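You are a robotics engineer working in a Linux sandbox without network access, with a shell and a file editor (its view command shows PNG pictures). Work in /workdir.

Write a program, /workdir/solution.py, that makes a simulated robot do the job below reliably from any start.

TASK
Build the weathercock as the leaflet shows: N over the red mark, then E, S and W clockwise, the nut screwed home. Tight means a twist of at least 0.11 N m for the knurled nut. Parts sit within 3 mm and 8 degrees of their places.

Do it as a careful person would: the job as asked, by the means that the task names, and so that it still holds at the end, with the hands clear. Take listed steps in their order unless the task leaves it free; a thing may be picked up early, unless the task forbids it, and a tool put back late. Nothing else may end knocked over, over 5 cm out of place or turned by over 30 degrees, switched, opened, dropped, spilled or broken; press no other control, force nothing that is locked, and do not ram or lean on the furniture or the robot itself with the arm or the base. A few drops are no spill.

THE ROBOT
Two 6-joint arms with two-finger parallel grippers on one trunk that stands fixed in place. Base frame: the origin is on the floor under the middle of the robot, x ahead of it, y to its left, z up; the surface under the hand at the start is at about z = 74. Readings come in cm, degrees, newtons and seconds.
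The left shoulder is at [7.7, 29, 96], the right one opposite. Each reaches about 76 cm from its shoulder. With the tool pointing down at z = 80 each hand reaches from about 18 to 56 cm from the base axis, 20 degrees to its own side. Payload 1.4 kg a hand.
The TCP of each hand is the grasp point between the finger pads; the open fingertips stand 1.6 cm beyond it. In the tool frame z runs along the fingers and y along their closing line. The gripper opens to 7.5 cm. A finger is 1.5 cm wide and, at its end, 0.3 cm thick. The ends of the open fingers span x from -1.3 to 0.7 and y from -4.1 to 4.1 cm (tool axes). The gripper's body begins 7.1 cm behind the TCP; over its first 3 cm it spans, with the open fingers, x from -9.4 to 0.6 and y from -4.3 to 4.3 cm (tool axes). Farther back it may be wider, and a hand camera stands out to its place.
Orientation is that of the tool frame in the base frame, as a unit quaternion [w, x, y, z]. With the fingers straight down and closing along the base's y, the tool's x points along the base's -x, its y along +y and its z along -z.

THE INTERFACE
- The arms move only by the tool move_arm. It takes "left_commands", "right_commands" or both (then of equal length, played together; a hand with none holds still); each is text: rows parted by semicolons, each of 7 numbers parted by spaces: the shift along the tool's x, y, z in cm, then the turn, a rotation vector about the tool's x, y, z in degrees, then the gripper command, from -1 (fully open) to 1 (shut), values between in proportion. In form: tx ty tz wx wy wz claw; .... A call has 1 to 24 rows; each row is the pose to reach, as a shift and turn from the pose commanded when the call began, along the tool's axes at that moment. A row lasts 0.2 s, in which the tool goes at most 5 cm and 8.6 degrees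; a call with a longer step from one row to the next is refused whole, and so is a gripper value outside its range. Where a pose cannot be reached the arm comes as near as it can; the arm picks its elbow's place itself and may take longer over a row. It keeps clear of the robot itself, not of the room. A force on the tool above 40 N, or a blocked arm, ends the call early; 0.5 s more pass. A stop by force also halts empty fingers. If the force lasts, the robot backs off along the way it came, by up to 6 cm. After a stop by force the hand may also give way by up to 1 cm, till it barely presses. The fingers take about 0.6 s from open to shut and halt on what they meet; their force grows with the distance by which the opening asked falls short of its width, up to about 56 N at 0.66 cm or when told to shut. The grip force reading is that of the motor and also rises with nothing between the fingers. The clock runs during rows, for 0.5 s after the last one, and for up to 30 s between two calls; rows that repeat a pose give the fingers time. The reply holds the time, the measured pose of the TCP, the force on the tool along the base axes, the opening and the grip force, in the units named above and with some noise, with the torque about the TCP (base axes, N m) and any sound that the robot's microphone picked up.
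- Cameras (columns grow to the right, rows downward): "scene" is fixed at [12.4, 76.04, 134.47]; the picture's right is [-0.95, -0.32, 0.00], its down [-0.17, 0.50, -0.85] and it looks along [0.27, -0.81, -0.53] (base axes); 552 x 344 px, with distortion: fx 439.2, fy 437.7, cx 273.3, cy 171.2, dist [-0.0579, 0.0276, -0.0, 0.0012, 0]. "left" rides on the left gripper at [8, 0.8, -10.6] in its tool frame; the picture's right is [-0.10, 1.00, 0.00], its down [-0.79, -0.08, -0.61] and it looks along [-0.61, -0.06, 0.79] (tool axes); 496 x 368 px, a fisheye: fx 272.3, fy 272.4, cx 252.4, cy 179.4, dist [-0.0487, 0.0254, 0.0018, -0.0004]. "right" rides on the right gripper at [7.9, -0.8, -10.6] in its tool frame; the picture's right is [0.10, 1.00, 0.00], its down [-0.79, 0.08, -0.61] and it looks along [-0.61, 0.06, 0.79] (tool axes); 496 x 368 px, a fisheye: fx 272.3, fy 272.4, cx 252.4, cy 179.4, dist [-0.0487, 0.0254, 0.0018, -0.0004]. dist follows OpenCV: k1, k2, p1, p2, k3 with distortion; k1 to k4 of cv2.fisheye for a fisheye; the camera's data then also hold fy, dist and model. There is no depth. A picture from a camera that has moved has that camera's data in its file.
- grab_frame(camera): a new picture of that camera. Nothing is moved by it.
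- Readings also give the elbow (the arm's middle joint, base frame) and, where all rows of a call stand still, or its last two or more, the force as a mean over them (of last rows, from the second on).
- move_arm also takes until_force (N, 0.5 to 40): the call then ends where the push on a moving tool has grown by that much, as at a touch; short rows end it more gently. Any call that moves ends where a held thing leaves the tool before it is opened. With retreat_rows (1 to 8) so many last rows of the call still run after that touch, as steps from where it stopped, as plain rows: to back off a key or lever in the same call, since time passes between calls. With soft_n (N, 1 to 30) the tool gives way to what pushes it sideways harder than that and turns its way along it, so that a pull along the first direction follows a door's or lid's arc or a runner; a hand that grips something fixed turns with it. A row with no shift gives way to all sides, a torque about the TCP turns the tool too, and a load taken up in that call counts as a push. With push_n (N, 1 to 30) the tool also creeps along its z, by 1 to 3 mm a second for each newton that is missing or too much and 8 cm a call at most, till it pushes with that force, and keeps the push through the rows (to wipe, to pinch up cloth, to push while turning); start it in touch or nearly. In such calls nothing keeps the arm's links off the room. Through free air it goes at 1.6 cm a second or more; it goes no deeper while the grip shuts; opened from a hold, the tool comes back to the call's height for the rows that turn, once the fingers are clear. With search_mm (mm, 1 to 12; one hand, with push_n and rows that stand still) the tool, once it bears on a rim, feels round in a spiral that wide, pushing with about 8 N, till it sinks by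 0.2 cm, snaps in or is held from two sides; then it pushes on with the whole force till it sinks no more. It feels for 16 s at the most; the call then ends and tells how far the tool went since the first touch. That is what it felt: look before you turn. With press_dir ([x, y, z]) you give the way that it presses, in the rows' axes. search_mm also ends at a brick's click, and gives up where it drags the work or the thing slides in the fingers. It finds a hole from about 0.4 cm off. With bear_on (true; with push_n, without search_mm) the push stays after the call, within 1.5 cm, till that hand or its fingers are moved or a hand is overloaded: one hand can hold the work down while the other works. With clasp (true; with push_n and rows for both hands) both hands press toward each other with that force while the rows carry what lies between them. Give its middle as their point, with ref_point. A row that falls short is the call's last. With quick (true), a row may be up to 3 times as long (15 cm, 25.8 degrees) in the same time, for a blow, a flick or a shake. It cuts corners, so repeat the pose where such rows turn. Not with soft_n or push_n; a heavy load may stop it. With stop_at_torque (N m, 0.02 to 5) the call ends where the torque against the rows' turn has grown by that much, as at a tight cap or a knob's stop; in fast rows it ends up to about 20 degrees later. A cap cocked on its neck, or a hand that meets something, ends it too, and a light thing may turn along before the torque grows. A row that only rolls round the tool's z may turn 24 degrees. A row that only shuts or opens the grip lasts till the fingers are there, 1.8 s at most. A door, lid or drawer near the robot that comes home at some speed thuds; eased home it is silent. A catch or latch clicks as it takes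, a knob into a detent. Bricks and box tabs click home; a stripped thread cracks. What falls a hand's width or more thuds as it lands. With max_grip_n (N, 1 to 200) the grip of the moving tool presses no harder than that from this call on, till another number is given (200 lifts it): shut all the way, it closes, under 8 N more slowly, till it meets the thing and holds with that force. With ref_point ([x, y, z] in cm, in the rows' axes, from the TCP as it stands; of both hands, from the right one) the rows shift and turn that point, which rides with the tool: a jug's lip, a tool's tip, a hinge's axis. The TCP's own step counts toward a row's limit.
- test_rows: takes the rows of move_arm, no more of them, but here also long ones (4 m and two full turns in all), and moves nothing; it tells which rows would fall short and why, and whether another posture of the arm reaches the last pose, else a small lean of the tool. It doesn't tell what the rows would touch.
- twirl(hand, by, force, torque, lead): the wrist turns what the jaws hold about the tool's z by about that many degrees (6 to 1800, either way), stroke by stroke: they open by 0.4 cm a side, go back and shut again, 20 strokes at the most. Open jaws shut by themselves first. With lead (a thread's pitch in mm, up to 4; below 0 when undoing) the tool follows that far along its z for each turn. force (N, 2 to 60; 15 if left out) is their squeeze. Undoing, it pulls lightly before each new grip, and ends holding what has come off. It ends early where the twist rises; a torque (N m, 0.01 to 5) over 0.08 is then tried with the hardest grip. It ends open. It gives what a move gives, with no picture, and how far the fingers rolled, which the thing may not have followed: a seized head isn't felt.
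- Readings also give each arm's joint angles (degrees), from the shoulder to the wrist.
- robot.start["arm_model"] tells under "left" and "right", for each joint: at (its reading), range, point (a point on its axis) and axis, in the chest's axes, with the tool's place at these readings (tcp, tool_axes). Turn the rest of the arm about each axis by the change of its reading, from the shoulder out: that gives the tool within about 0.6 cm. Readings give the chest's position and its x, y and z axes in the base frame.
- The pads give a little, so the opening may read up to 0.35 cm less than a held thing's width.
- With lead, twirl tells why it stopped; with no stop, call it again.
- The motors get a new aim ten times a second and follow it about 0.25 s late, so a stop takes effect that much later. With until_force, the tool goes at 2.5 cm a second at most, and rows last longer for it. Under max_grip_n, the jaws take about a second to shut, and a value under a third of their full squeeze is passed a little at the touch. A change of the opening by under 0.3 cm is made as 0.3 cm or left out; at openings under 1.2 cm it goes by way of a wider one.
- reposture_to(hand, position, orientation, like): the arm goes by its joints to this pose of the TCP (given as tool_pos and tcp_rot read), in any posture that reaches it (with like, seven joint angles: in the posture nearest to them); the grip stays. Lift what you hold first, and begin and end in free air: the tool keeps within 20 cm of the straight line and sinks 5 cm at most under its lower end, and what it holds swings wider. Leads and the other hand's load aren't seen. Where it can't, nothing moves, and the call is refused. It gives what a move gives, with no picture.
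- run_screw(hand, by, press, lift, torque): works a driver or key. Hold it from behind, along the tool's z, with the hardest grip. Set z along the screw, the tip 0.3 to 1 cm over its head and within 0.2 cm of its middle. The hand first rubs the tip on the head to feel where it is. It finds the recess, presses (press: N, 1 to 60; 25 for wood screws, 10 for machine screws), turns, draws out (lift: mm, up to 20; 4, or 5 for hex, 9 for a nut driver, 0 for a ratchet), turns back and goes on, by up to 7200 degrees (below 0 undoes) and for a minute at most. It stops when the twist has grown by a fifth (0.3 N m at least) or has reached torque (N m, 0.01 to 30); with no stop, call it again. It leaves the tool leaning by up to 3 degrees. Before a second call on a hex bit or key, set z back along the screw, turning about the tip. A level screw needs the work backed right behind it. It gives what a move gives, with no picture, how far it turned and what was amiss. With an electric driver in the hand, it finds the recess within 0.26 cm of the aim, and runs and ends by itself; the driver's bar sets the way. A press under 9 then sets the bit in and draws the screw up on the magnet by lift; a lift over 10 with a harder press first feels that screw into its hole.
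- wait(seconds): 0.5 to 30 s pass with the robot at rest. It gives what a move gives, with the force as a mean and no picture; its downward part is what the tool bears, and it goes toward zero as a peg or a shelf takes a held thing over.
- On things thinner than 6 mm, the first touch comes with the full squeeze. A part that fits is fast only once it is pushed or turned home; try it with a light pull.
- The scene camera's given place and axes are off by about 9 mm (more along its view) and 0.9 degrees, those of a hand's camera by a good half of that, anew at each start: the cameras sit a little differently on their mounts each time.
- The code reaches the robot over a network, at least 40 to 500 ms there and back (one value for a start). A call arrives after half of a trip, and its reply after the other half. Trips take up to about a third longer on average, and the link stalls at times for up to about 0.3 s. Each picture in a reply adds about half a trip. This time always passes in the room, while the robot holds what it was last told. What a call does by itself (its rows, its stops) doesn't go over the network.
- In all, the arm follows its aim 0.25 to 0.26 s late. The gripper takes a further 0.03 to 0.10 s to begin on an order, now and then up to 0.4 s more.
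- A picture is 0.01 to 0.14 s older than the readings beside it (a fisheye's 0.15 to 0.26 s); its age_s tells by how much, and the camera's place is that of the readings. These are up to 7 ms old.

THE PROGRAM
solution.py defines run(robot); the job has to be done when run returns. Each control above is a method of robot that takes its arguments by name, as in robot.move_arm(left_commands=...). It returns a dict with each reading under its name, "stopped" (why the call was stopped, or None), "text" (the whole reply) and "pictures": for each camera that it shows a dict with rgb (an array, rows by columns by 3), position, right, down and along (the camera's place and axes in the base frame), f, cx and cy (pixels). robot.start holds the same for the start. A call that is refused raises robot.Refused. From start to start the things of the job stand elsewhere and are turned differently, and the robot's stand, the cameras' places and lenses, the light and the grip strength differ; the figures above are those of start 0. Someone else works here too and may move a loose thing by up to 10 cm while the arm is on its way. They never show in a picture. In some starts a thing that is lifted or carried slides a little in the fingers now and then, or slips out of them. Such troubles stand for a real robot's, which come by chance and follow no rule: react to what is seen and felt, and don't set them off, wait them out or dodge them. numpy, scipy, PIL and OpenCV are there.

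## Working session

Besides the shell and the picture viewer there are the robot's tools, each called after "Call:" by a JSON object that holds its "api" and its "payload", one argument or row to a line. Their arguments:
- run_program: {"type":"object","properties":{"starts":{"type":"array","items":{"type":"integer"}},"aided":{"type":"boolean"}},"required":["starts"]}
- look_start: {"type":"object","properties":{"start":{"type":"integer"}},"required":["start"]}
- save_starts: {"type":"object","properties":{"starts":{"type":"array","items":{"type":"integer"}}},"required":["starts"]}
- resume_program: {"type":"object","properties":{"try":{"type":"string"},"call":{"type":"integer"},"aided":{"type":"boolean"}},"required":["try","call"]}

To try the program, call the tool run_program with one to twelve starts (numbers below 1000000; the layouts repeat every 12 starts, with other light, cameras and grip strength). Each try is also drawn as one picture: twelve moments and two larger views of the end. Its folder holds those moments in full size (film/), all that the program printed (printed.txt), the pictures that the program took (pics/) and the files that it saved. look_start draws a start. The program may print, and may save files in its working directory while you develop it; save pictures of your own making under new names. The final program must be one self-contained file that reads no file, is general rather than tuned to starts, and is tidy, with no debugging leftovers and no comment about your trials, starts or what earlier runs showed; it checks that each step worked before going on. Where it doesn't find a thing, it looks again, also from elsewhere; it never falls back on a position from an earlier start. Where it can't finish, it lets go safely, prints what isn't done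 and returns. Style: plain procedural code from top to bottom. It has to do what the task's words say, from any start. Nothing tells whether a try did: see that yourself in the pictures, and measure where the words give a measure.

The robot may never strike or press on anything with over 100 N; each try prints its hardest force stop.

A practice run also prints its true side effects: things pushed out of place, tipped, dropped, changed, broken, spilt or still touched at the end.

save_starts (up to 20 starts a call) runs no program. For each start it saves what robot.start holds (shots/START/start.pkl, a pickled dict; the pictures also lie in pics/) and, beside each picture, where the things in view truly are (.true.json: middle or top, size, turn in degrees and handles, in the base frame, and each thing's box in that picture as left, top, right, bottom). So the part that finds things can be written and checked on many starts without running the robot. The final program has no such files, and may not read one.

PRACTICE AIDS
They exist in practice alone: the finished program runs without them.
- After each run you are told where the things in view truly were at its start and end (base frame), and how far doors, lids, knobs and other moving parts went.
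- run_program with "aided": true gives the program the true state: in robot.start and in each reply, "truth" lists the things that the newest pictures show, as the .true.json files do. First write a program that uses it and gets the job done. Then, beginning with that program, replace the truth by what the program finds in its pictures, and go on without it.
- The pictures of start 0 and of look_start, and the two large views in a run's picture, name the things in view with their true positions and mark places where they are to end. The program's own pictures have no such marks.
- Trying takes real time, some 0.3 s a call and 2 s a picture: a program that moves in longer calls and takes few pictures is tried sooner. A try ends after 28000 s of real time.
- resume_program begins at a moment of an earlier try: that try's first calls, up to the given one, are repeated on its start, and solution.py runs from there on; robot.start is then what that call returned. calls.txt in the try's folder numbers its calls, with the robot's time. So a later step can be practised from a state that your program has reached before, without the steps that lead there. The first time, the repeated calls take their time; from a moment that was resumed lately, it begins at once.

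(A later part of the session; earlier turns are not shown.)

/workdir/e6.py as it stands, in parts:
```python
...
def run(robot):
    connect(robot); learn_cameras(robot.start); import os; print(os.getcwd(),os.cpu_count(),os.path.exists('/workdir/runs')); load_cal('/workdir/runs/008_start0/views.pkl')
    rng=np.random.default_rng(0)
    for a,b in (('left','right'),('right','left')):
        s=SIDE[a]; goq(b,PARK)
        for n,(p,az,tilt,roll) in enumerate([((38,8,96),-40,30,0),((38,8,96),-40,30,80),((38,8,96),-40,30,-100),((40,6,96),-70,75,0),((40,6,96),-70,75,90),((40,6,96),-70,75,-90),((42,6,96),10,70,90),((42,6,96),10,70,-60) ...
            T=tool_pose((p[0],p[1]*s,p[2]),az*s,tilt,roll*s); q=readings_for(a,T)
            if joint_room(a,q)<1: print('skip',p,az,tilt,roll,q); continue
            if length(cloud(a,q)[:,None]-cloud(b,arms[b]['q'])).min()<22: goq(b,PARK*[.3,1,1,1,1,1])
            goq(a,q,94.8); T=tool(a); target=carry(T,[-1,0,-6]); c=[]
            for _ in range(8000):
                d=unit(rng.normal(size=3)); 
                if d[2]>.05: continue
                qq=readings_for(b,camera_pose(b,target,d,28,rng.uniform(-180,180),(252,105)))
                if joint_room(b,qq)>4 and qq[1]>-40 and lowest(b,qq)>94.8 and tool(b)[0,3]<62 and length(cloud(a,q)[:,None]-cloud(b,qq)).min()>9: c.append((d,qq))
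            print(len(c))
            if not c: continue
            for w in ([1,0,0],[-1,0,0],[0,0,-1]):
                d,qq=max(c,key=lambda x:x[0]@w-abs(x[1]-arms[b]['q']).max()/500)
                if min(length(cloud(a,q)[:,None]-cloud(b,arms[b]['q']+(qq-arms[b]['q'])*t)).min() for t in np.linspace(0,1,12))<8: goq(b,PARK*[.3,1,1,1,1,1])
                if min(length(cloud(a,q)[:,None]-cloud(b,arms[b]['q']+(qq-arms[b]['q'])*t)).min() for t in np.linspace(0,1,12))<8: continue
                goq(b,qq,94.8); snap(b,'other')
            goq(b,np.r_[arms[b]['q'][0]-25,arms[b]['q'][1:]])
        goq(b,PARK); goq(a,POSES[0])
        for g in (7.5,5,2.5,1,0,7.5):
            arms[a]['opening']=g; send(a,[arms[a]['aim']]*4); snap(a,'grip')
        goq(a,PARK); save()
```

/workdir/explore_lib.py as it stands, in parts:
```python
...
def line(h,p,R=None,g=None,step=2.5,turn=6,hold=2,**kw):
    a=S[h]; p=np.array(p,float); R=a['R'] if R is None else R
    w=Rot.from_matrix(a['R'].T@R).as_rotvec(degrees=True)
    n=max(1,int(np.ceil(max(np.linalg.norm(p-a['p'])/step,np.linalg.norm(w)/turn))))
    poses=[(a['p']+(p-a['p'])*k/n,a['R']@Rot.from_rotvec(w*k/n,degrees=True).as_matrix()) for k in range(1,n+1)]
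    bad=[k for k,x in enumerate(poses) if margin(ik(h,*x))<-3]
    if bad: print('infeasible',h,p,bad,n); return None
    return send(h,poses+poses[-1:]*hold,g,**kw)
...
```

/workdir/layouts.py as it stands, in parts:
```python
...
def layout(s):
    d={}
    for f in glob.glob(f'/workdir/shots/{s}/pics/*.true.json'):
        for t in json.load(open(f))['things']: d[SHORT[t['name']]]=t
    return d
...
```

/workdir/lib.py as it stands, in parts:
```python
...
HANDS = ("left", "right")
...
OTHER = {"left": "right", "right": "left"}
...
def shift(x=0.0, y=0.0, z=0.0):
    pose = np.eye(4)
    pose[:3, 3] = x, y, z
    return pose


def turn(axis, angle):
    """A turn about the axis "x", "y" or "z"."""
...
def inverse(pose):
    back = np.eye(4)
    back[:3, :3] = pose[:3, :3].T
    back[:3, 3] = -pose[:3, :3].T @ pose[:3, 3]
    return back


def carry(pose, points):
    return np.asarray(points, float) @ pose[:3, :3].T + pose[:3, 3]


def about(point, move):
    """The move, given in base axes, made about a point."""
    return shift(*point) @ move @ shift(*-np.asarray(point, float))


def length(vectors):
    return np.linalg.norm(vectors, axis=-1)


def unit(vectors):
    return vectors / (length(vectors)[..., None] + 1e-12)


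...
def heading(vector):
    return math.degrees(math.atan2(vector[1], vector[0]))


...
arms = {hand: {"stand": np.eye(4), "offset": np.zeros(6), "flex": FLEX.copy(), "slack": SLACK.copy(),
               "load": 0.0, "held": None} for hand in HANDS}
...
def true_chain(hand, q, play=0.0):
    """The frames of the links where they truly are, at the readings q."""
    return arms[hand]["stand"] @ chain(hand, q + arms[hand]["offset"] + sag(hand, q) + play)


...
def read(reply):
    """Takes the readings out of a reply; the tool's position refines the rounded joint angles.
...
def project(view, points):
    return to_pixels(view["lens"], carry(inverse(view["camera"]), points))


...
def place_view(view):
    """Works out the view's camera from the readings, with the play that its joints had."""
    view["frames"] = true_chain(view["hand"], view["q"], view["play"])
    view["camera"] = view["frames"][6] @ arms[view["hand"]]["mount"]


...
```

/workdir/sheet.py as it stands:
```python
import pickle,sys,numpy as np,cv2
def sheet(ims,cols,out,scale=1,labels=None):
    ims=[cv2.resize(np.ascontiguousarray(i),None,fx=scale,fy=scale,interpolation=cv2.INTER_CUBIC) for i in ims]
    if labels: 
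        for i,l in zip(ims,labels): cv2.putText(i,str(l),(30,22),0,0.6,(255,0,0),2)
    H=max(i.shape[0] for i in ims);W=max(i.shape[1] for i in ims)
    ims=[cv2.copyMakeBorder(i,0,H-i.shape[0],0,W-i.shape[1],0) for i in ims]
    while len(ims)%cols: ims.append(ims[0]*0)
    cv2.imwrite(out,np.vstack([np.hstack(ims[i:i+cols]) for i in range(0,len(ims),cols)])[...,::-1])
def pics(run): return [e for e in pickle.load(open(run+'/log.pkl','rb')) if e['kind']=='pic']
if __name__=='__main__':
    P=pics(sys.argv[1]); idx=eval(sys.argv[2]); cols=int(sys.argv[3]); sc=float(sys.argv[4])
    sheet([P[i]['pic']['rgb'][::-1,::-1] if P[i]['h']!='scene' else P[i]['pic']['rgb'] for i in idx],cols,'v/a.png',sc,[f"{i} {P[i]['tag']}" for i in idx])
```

View /workdir/v/a.png

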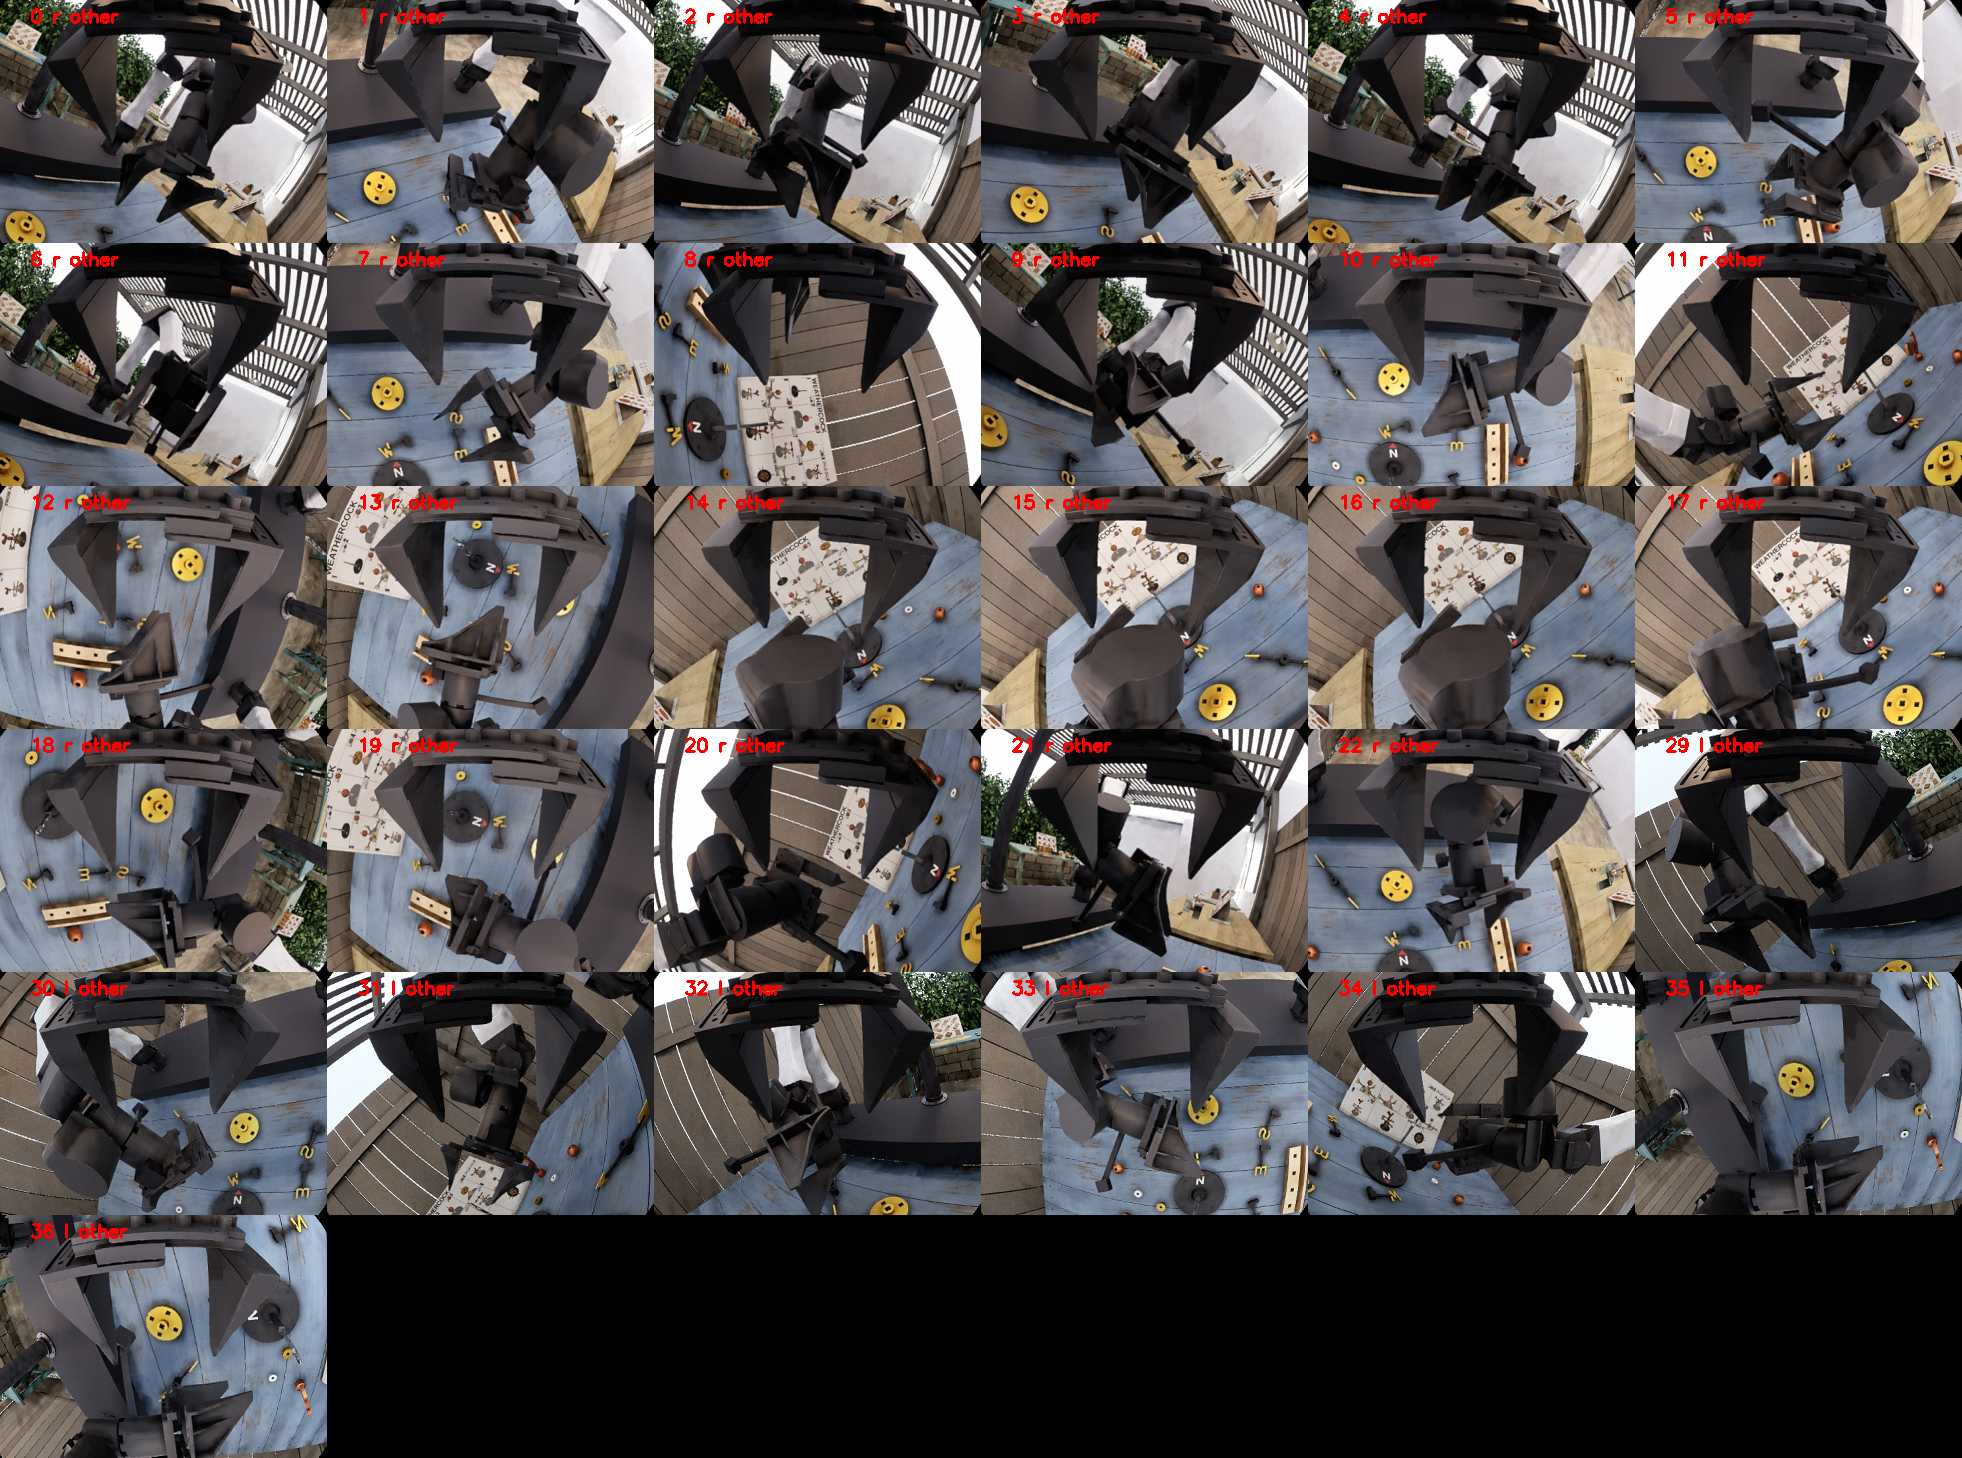

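```bash
cd /workdir && cat > rect.py <<'E'
from lib import *
import pickle
from sheet import sheet
np.set_printoptions(precision=2,suppress=True,linewidth=200)
def load(run):
    V,A=pickle.load(open(run+'/views.pkl','rb'))
    for h in HANDS: arms[h].update(A[h])
    return V
def rect(v,T,ax,ay,fix,rx,ry,res,label='',gamma=.6,grid=1):
    """picture on a plane of frame T: columns along axis ax, rows along axis ay"""
    a=np.arange(rx[0],rx[1],res); b=np.arange(ry[0],ry[1],res); P=np.full((len(b),len(a),3),float(fix)); P[...,ax]=a[None]; P[...,ay]=b[:,None]
    im=cv2.remap(v['rgb'],project(v,carry(T,P)).astype(np.float32),None,cv2.INTER_CUBIC); im=(255*(im/255.)**gamma).astype(np.uint8); o=im.copy()
    for x in np.arange(np.ceil(rx[0]/grid)*grid,rx[1],grid):
        c=int(round((x-rx[0])/res)); cv2.line(o,(c,0),(c,len(b)),(255,0,0) if round(x/grid)%5==0 else (0,255,0),1)
    for y in np.arange(np.ceil(ry[0]/grid)*grid,ry[1],grid):
        c=int(round((y-ry[0])/res)); cv2.line(o,(0,c),(len(a),c),(255,0,0) if round(y/grid)%5==0 else (0,255,0),1)
    im=cv2.addWeighted(im,.8,o,.2,0)
    for x in np.arange(np.ceil(rx[0]/grid/5)*5*grid,rx[1],5*grid): cv2.putText(im,'%g'%x,(int((x-rx[0])/res),len(b)-4),0,.45,(255,0,0))
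    for y in np.arange(np.ceil(ry[0]/grid/5)*5*grid,ry[1],5*grid): cv2.putText(im,'%g'%y,(2,int((y-ry[0])/res)),0,.45,(255,0,0))
    cv2.putText(im,label,(30,14),0,.5,(255,0,0)); return im
E
python3 - <<'E'
from rect import *
V=load('runs/009_start0')
for i,v in enumerate(V):
    if v['tag']=='other':
        o=OTHER[v['hand']]; T=true_chain(o,v['state'][o][0])[6]; print(i,o,carry(inverse(T),v['camera'][:3,3]).round(0),end='; ')
out=[]
for i,y in ((10,0),(12,0),(13,0),(33,0),(3,0),(18,0)):
    v=V[i]; o=OTHER[v['hand']]; T=true_chain(o,v['state'][o][0])[6]; e=carry(inverse(T),v['camera'][:3,3])
    out.append(rect(v,T,0,2,0,(-13,12),(-24,4),.04,f'{i} {o} eye {e.round(0)}'))
sheet(out,3,'v/a.png')
E
```

```text
0 left [-26. -12.  -2.]; 1 left [-23. -13. -19.]; 2 left [-17.  21.   3.]; 3 left [-15.  21.  -7.]; 4 left [ 14. -23.   1.]; 5 left [ 11. -19. -22.]; 6 left [-10.   3.  20.]; 7 left [-28.  -5.  -0.]; 8 left [-21.   8.   7.]; 9 left [ 5. 14. 18.]; 10 left [-5. 29. -6.]; 11 left [26. -8. -7.]; 12 left [ -5. -26.   3.]; 13 left [  4. -28.  -5.]; 14 left [-14.  12. -27.]; 15 left [-13.  13. -26.]; 16 left [-13.  13. -26.]; 17 left [ -1. -13. -30.]; 18 left [  5. -27.  -6.]; 19 left [ -5. -26. -18.]; 20 left [  7. -12. -30.]; 21 left [-11. -26.  -4.]; 22 left [-26. -12. -13.]; 29 right [-22.  14.  -0.]; 30 right [-24.  13. -19.]; 31 right [-32.  -2.  -6.]; 32 right [ -1. -19.  14.]; 33 right [ -7. -29.  -6.]; 34 right [ 13.   6. -33.]; 35 right [ 6. 22. -8.]; 36 right [ 6. 21. -8.]; 
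```

View /workdir/v/a.png

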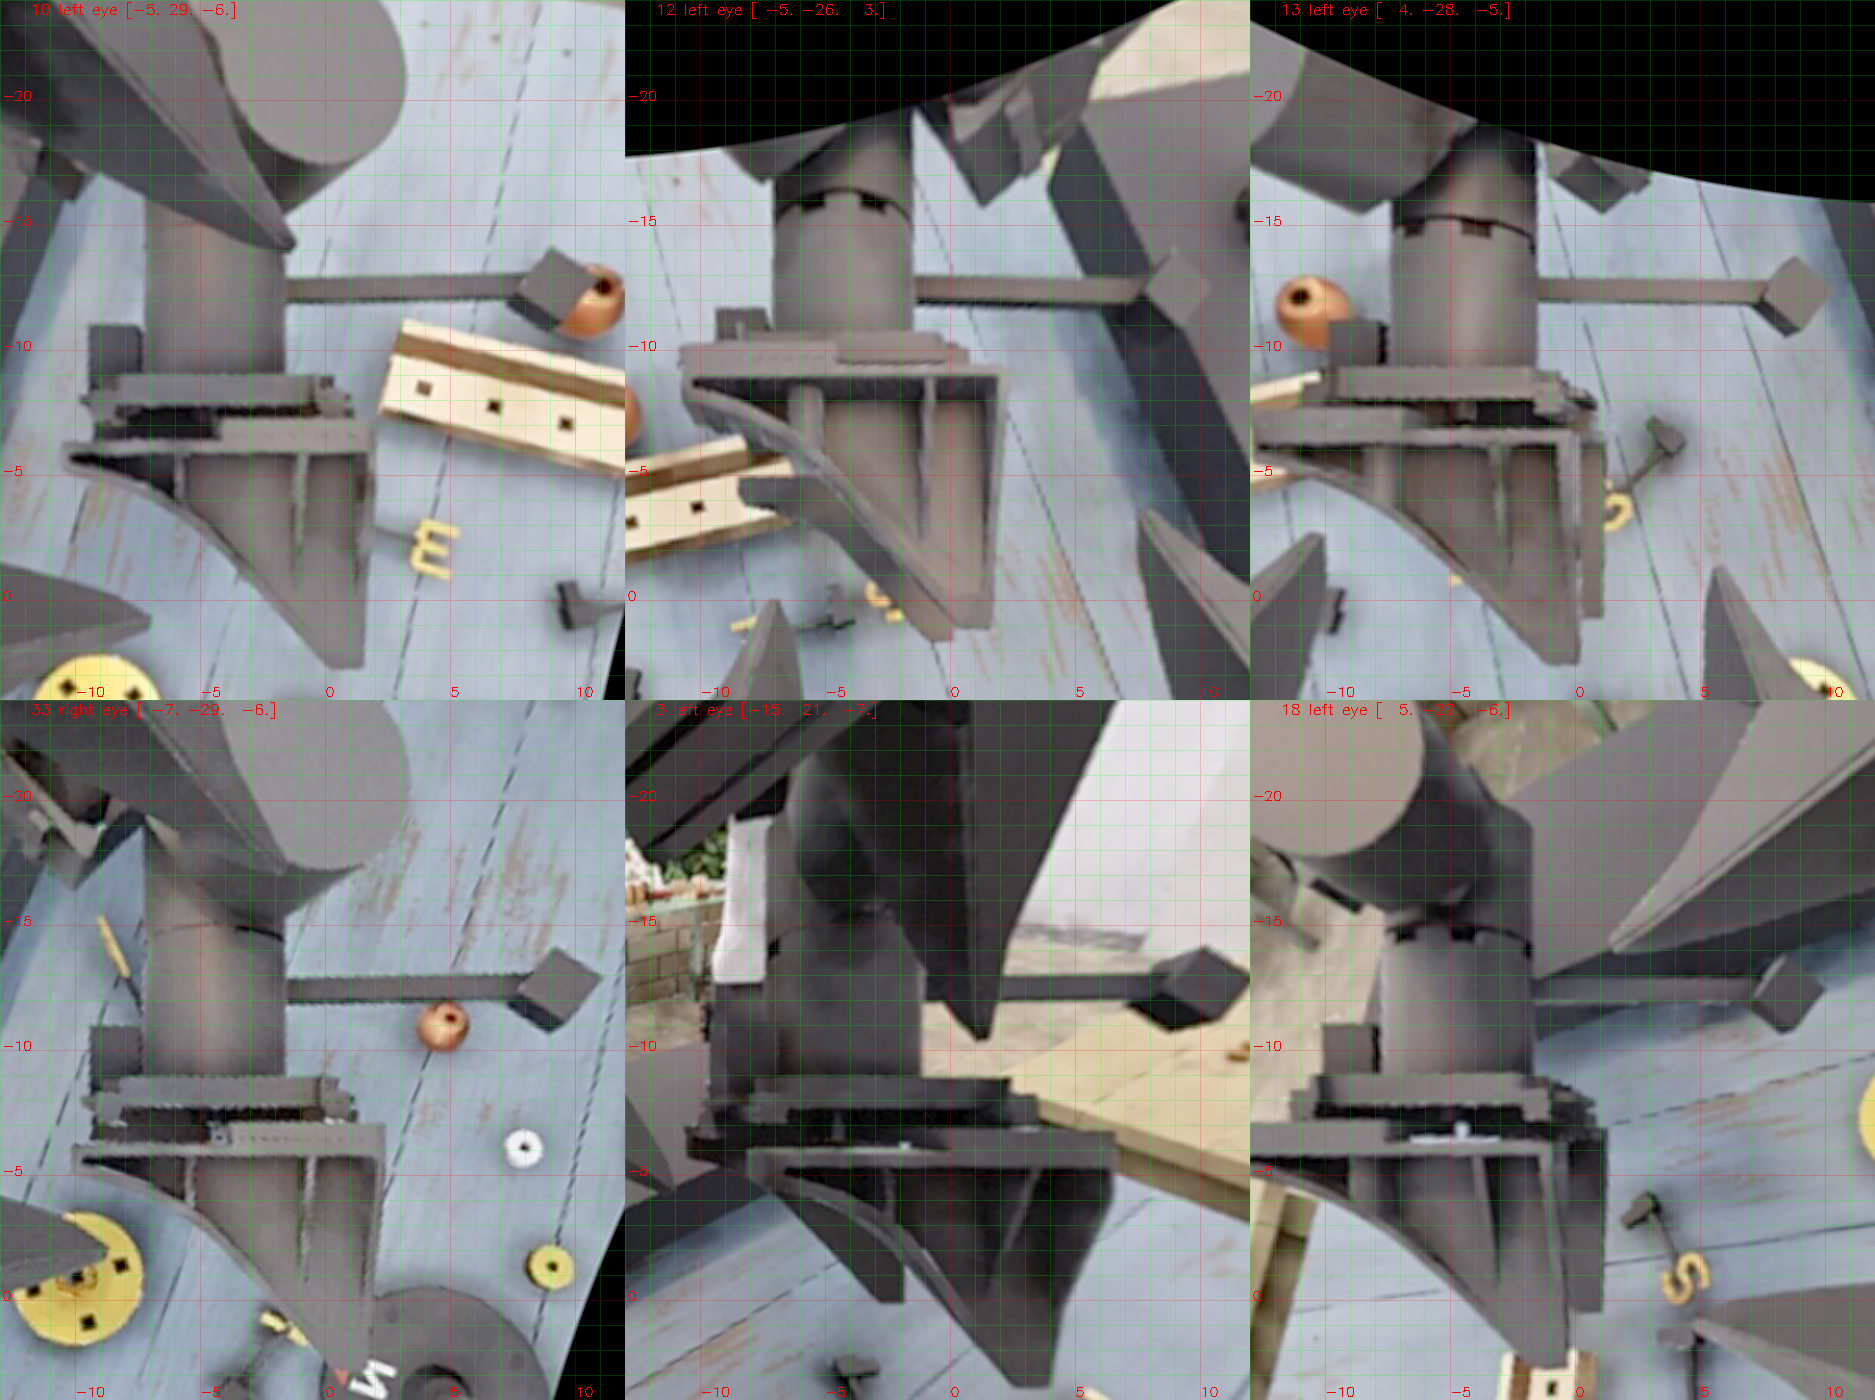

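```bash
cd /workdir && python3 - <<'E'
from rect import *
V=load('runs/009_start0')
out=[]
def F(i,k=6):
    v=V[i]; o=OTHER[v['hand']]; T=true_chain(o,v['state'][o][0])[k]; e=carry(inverse(T),v['camera'][:3,3]); return v,T,f'{i} {o} eye {e.round(0)}'
for i,y in ((10,3.8),(13,-3.8),(33,-3.8)):
    v,T,l=F(i); out.append(rect(v,T,0,2,y,(-11,3),(-9,3),.0225,l))
for i,x in ((7,0),(11,.5),(22,0)):
    v,T,l=F(i); out.append(rect(v,T,1,2,x,(-8,8),(-11,3),.026,l))
for i,k in ((11,3),(20,3),(34,3)):
    v,T,l=F(i,k); out.append(rect(v,T,1,2,0,(-10,10),(-12,14),.04,l))
sheet(out,3,'v/a.png')
E
```

```text
(no output)
```

View /workdir/v/a.png

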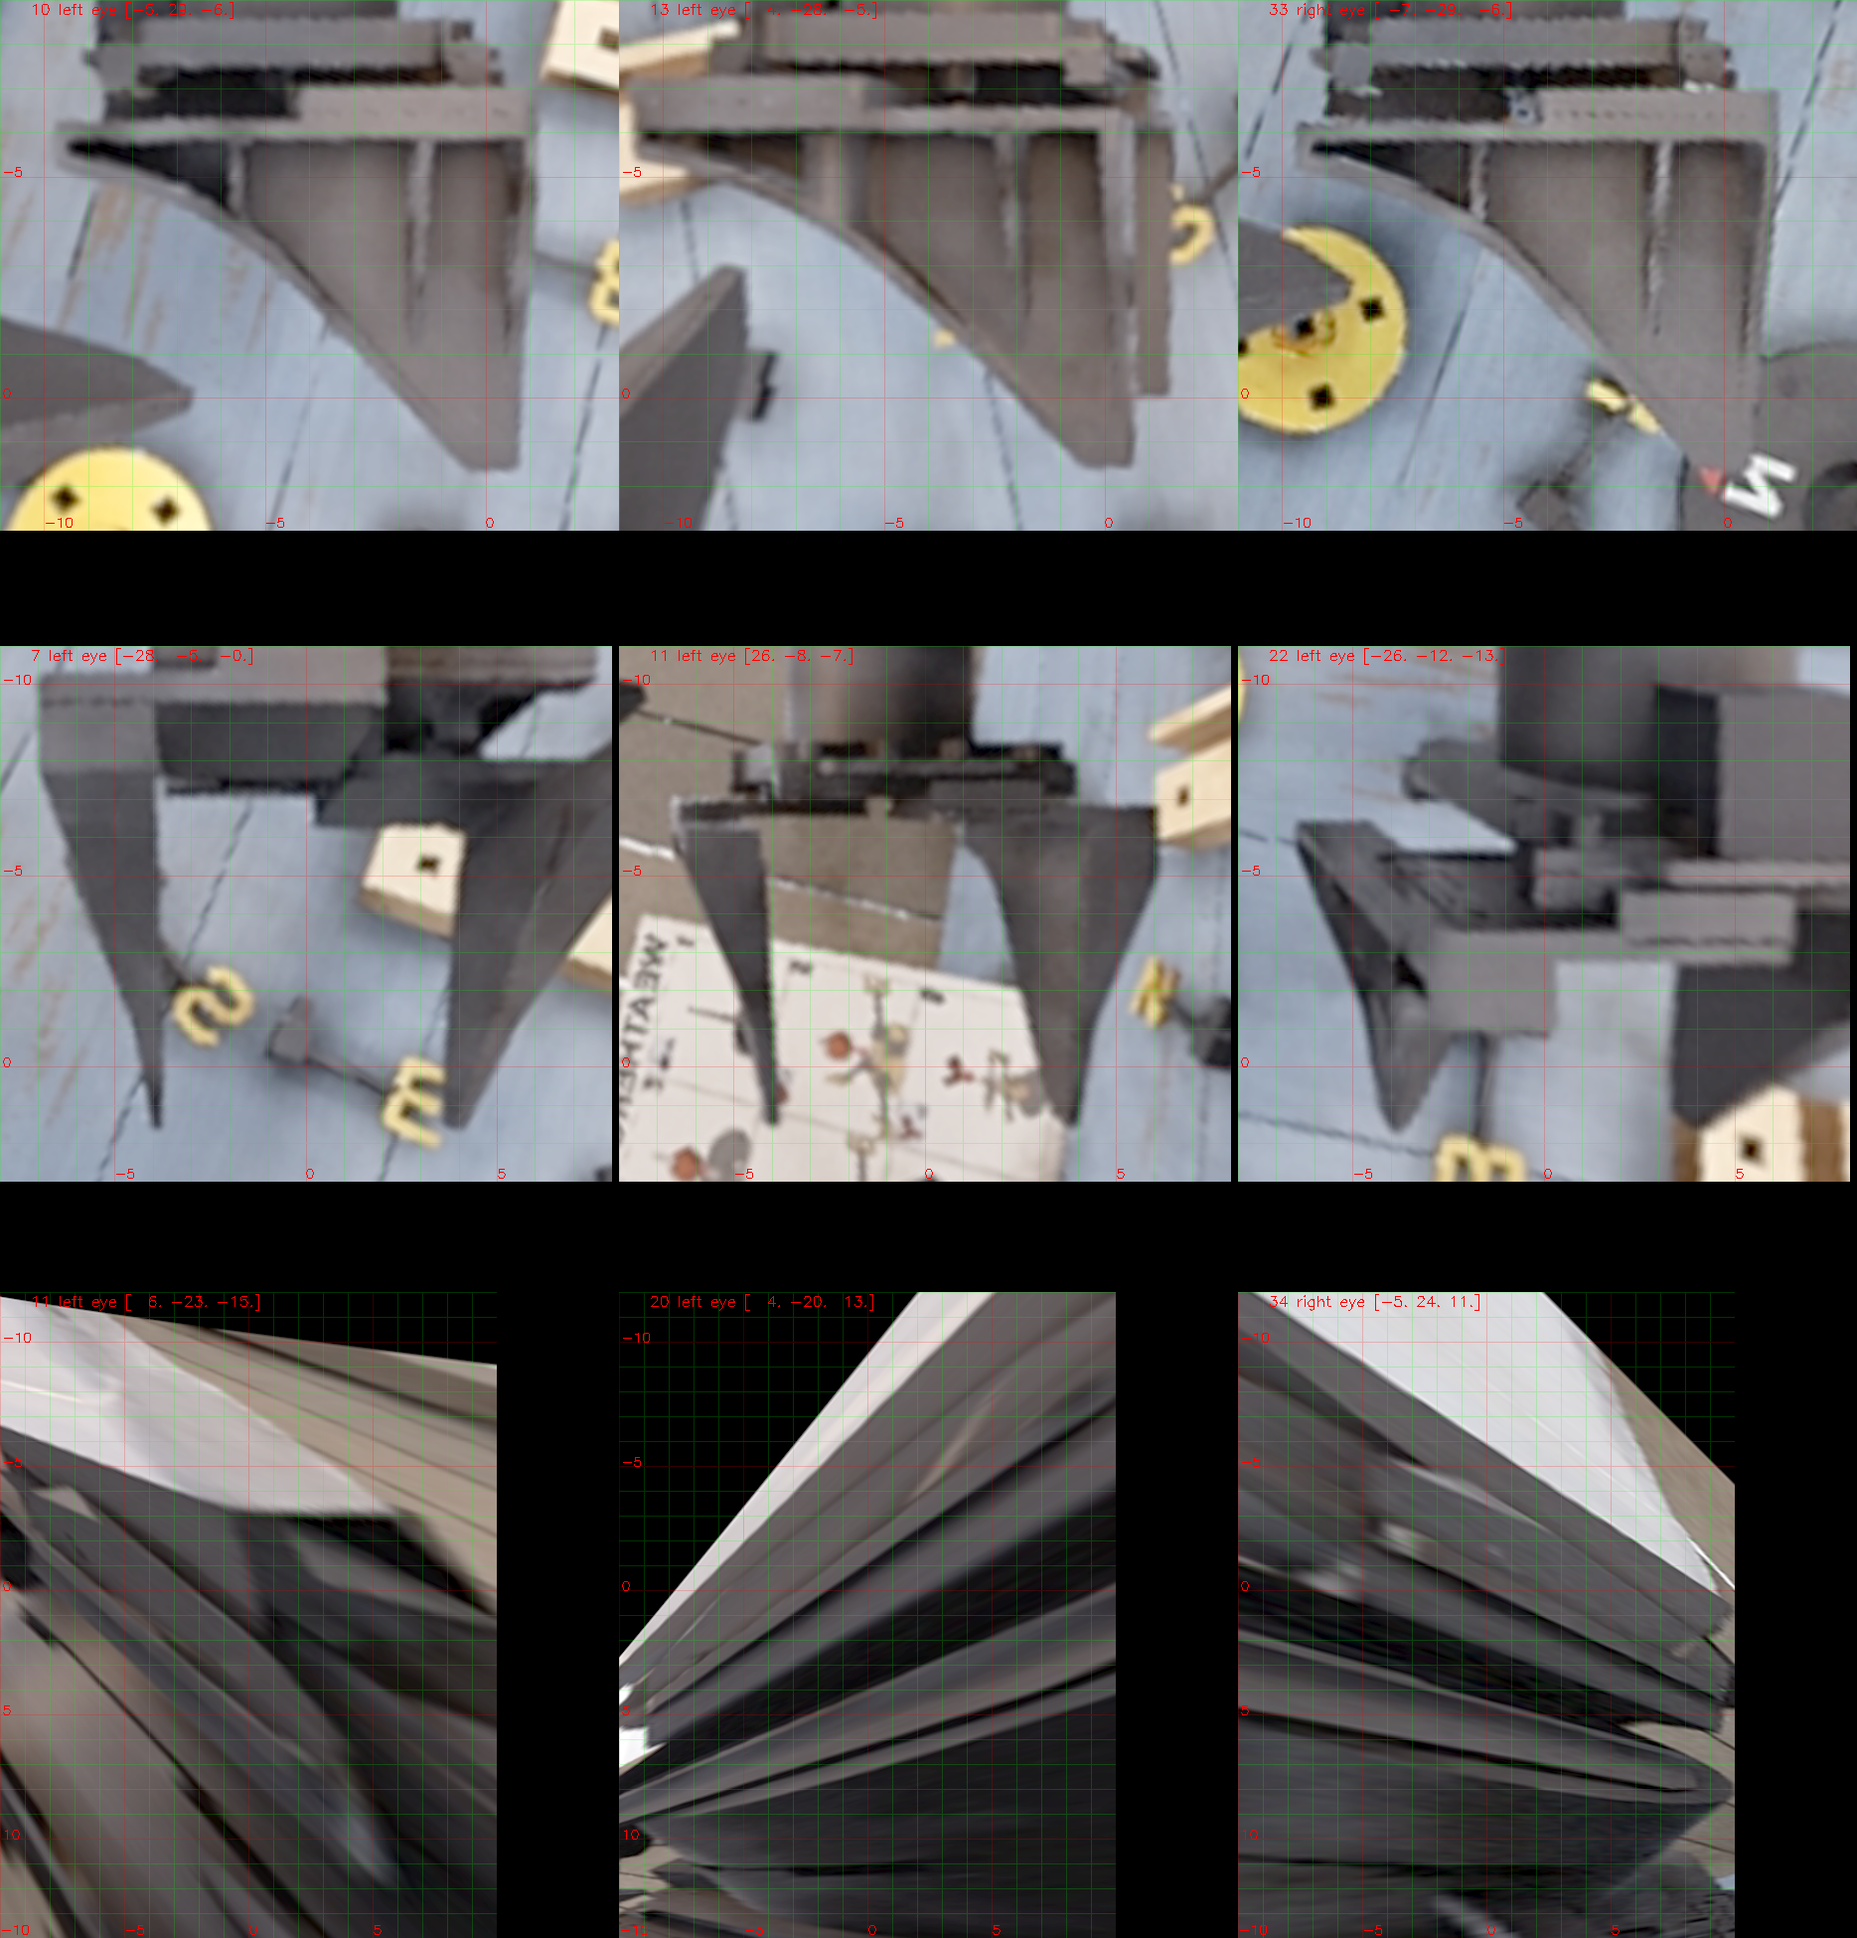

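```bash
cd /workdir && cat >> rect.py <<'E'
def old_views(run):
    from sheet import pics
    out=[]
    L=pickle.load(open(run+'/log.pkl','rb'))
    for h in HANDS: arms[h].pop('swing',None)
    for e in L:
        read(e['r'])
        if e['kind']=='pic' and e['h']!='scene':
            h=e['h']; v=dict(hand=h,rgb=e['pic']['rgb'],q=arms[h]['q'].copy(),lens=arms[h]['lens'],play=np.zeros(6),tag=e['tag'],state={k:(arms[k]['q'].copy(),arms[k]['gap']) for k in HANDS}); place_view(v); out.append(v)
    return out
from layouts import layout
GAUGE=shift(-1.0,-.72,0)@about((54,-4,74),turn('z',-.9))
def truth_pose(t): return GAUGE@shift(*t['centre'])@turn('z',t['yaw'])
def best(V,p,n,w=None):
    def cost(v):
        px=project(v,np.array(p)); e=v['camera'][:3,3]-p
        ok=(40<px[0]<455) and 30<px[1]<(135 if abs(px[0]-250)<190 and abs(px[0]-240)>45 else 260) and carry(inverse(v['camera']),p)[2]>0
        return length(e)/(abs(unit(e)@w)+.01 if w is not None else 1)+1000*(not ok)
    return sorted(range(len(V)),key=lambda i:cost(V[i]))[:n]
E
python3 - <<'E'
from rect import *
V=load('runs/008_start0'); V+=old_views('runs/004_start0')+old_views('runs/005_start0'); L=layout(0)
pickle.dump((V,arms),open('all0.pkl','wb'))
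out=[]
for n in 'NESW':
    T=truth_pose(L[n])
    for i in best(V,T[:3,3],2,np.array([0,0,1.])):
        out.append(rect(V[i],T,0,1,0,(-5.5,5.5),(-3.2,3.2),.0125,f"{n} {i} {carry(inverse(T),V[i]['camera'][:3,3]).round(0)}",grid=.5))
sheet(out,2,'v/a.png')
E
```

```text
(no output)
```

View /workdir/v/a.png

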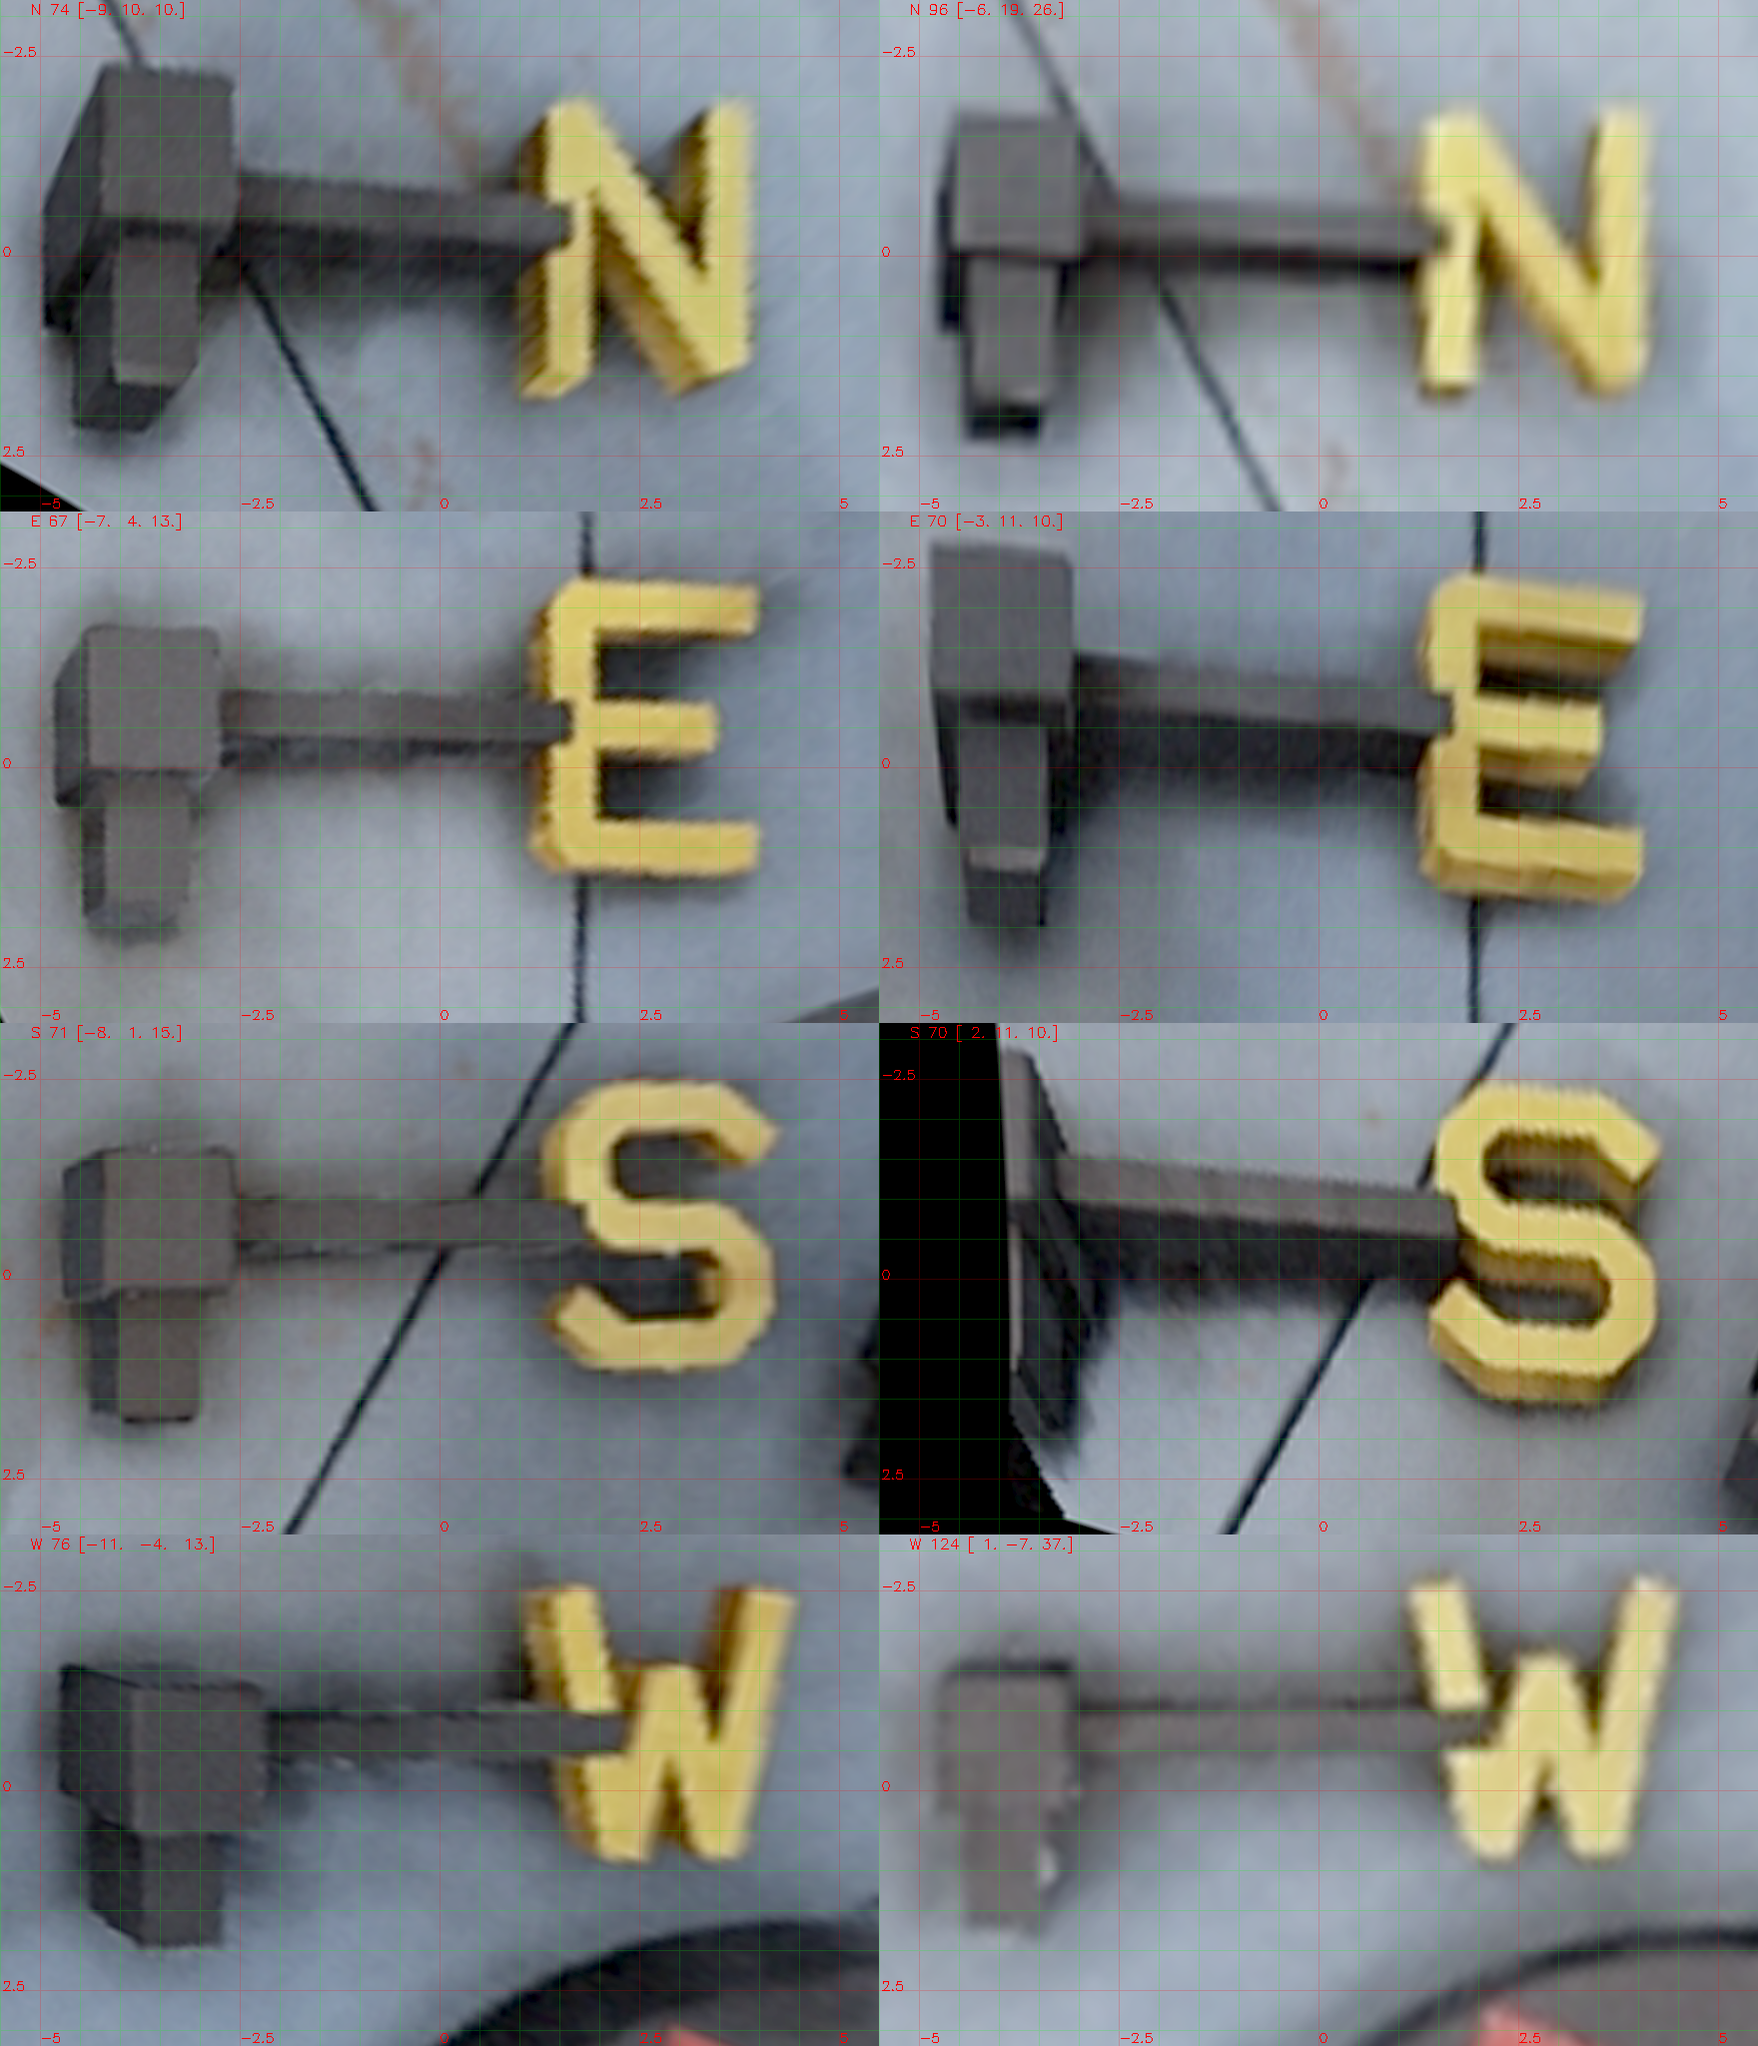

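```bash
cd /workdir && python3 - <<'E'
from rect import *
V,A=pickle.load(open('all0.pkl','rb')); L=layout(0)
for h in HANDS: arms[h].update(A[h])
out=[]
def lab(n,i,T): return f"{n} {i} {carry(inverse(T),V[i]['camera'][:3,3]).round(0)}"
T=truth_pose(L['arrow'])
for i in best(V,T[:3,3],2,T[:3,1])+best(V,T[:3,3],1,T[:3,2])*0: out.append(rect(V[i],T,0,2,0,(-11,11),(-2,2),.0125,lab('arrow',i,T),grid=.5))
for i in best(V,T[:3,3],1,T[:3,2]): out.append(rect(V[i],T,0,1,1.2,(-11,11),(-2,2),.0125,lab('arrow',i,T),grid=.5))
top=np.vstack(out); out=[]
T=truth_pose(L['cock'])
for i in best(V,T[:3,3],2,T[:3,1]): out.append(rect(V[i],T@turn('x',180),0,2,0,(-5.5,5.5),(-5.6,5.6),.0125,lab('cock',i,T),grid=.5))
sheet([top],1,'v/a.png'); a=cv2.imread('v/a.png'); b=np.hstack(out)[...,::-1]; cv2.imwrite('v/a.png',np.vstack([a,b[:,:a.shape[1]]]))
out=[]
T=shift(*truth_pose(L['foot'])[:2,3],74)
for z0,z1,zc in ((0,10.5,5),(10,20.5,17)):
  for i in best(V,carry(T,[0,0,zc]),4):
    e=carry(inverse(T),V[i]['camera'][:3,3]); U=T@turn('z',heading(e)-90)@turn('x',180)
    out.append(rect(V[i],U,0,2,0,(-1.7,1.7) if zc>9 else (-2.5,2.5),(-z1,-z0),.0125,lab('',i,T),grid=.5))
sheet(out,4,'v/b.png')
E
```

```text
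(no output)
```

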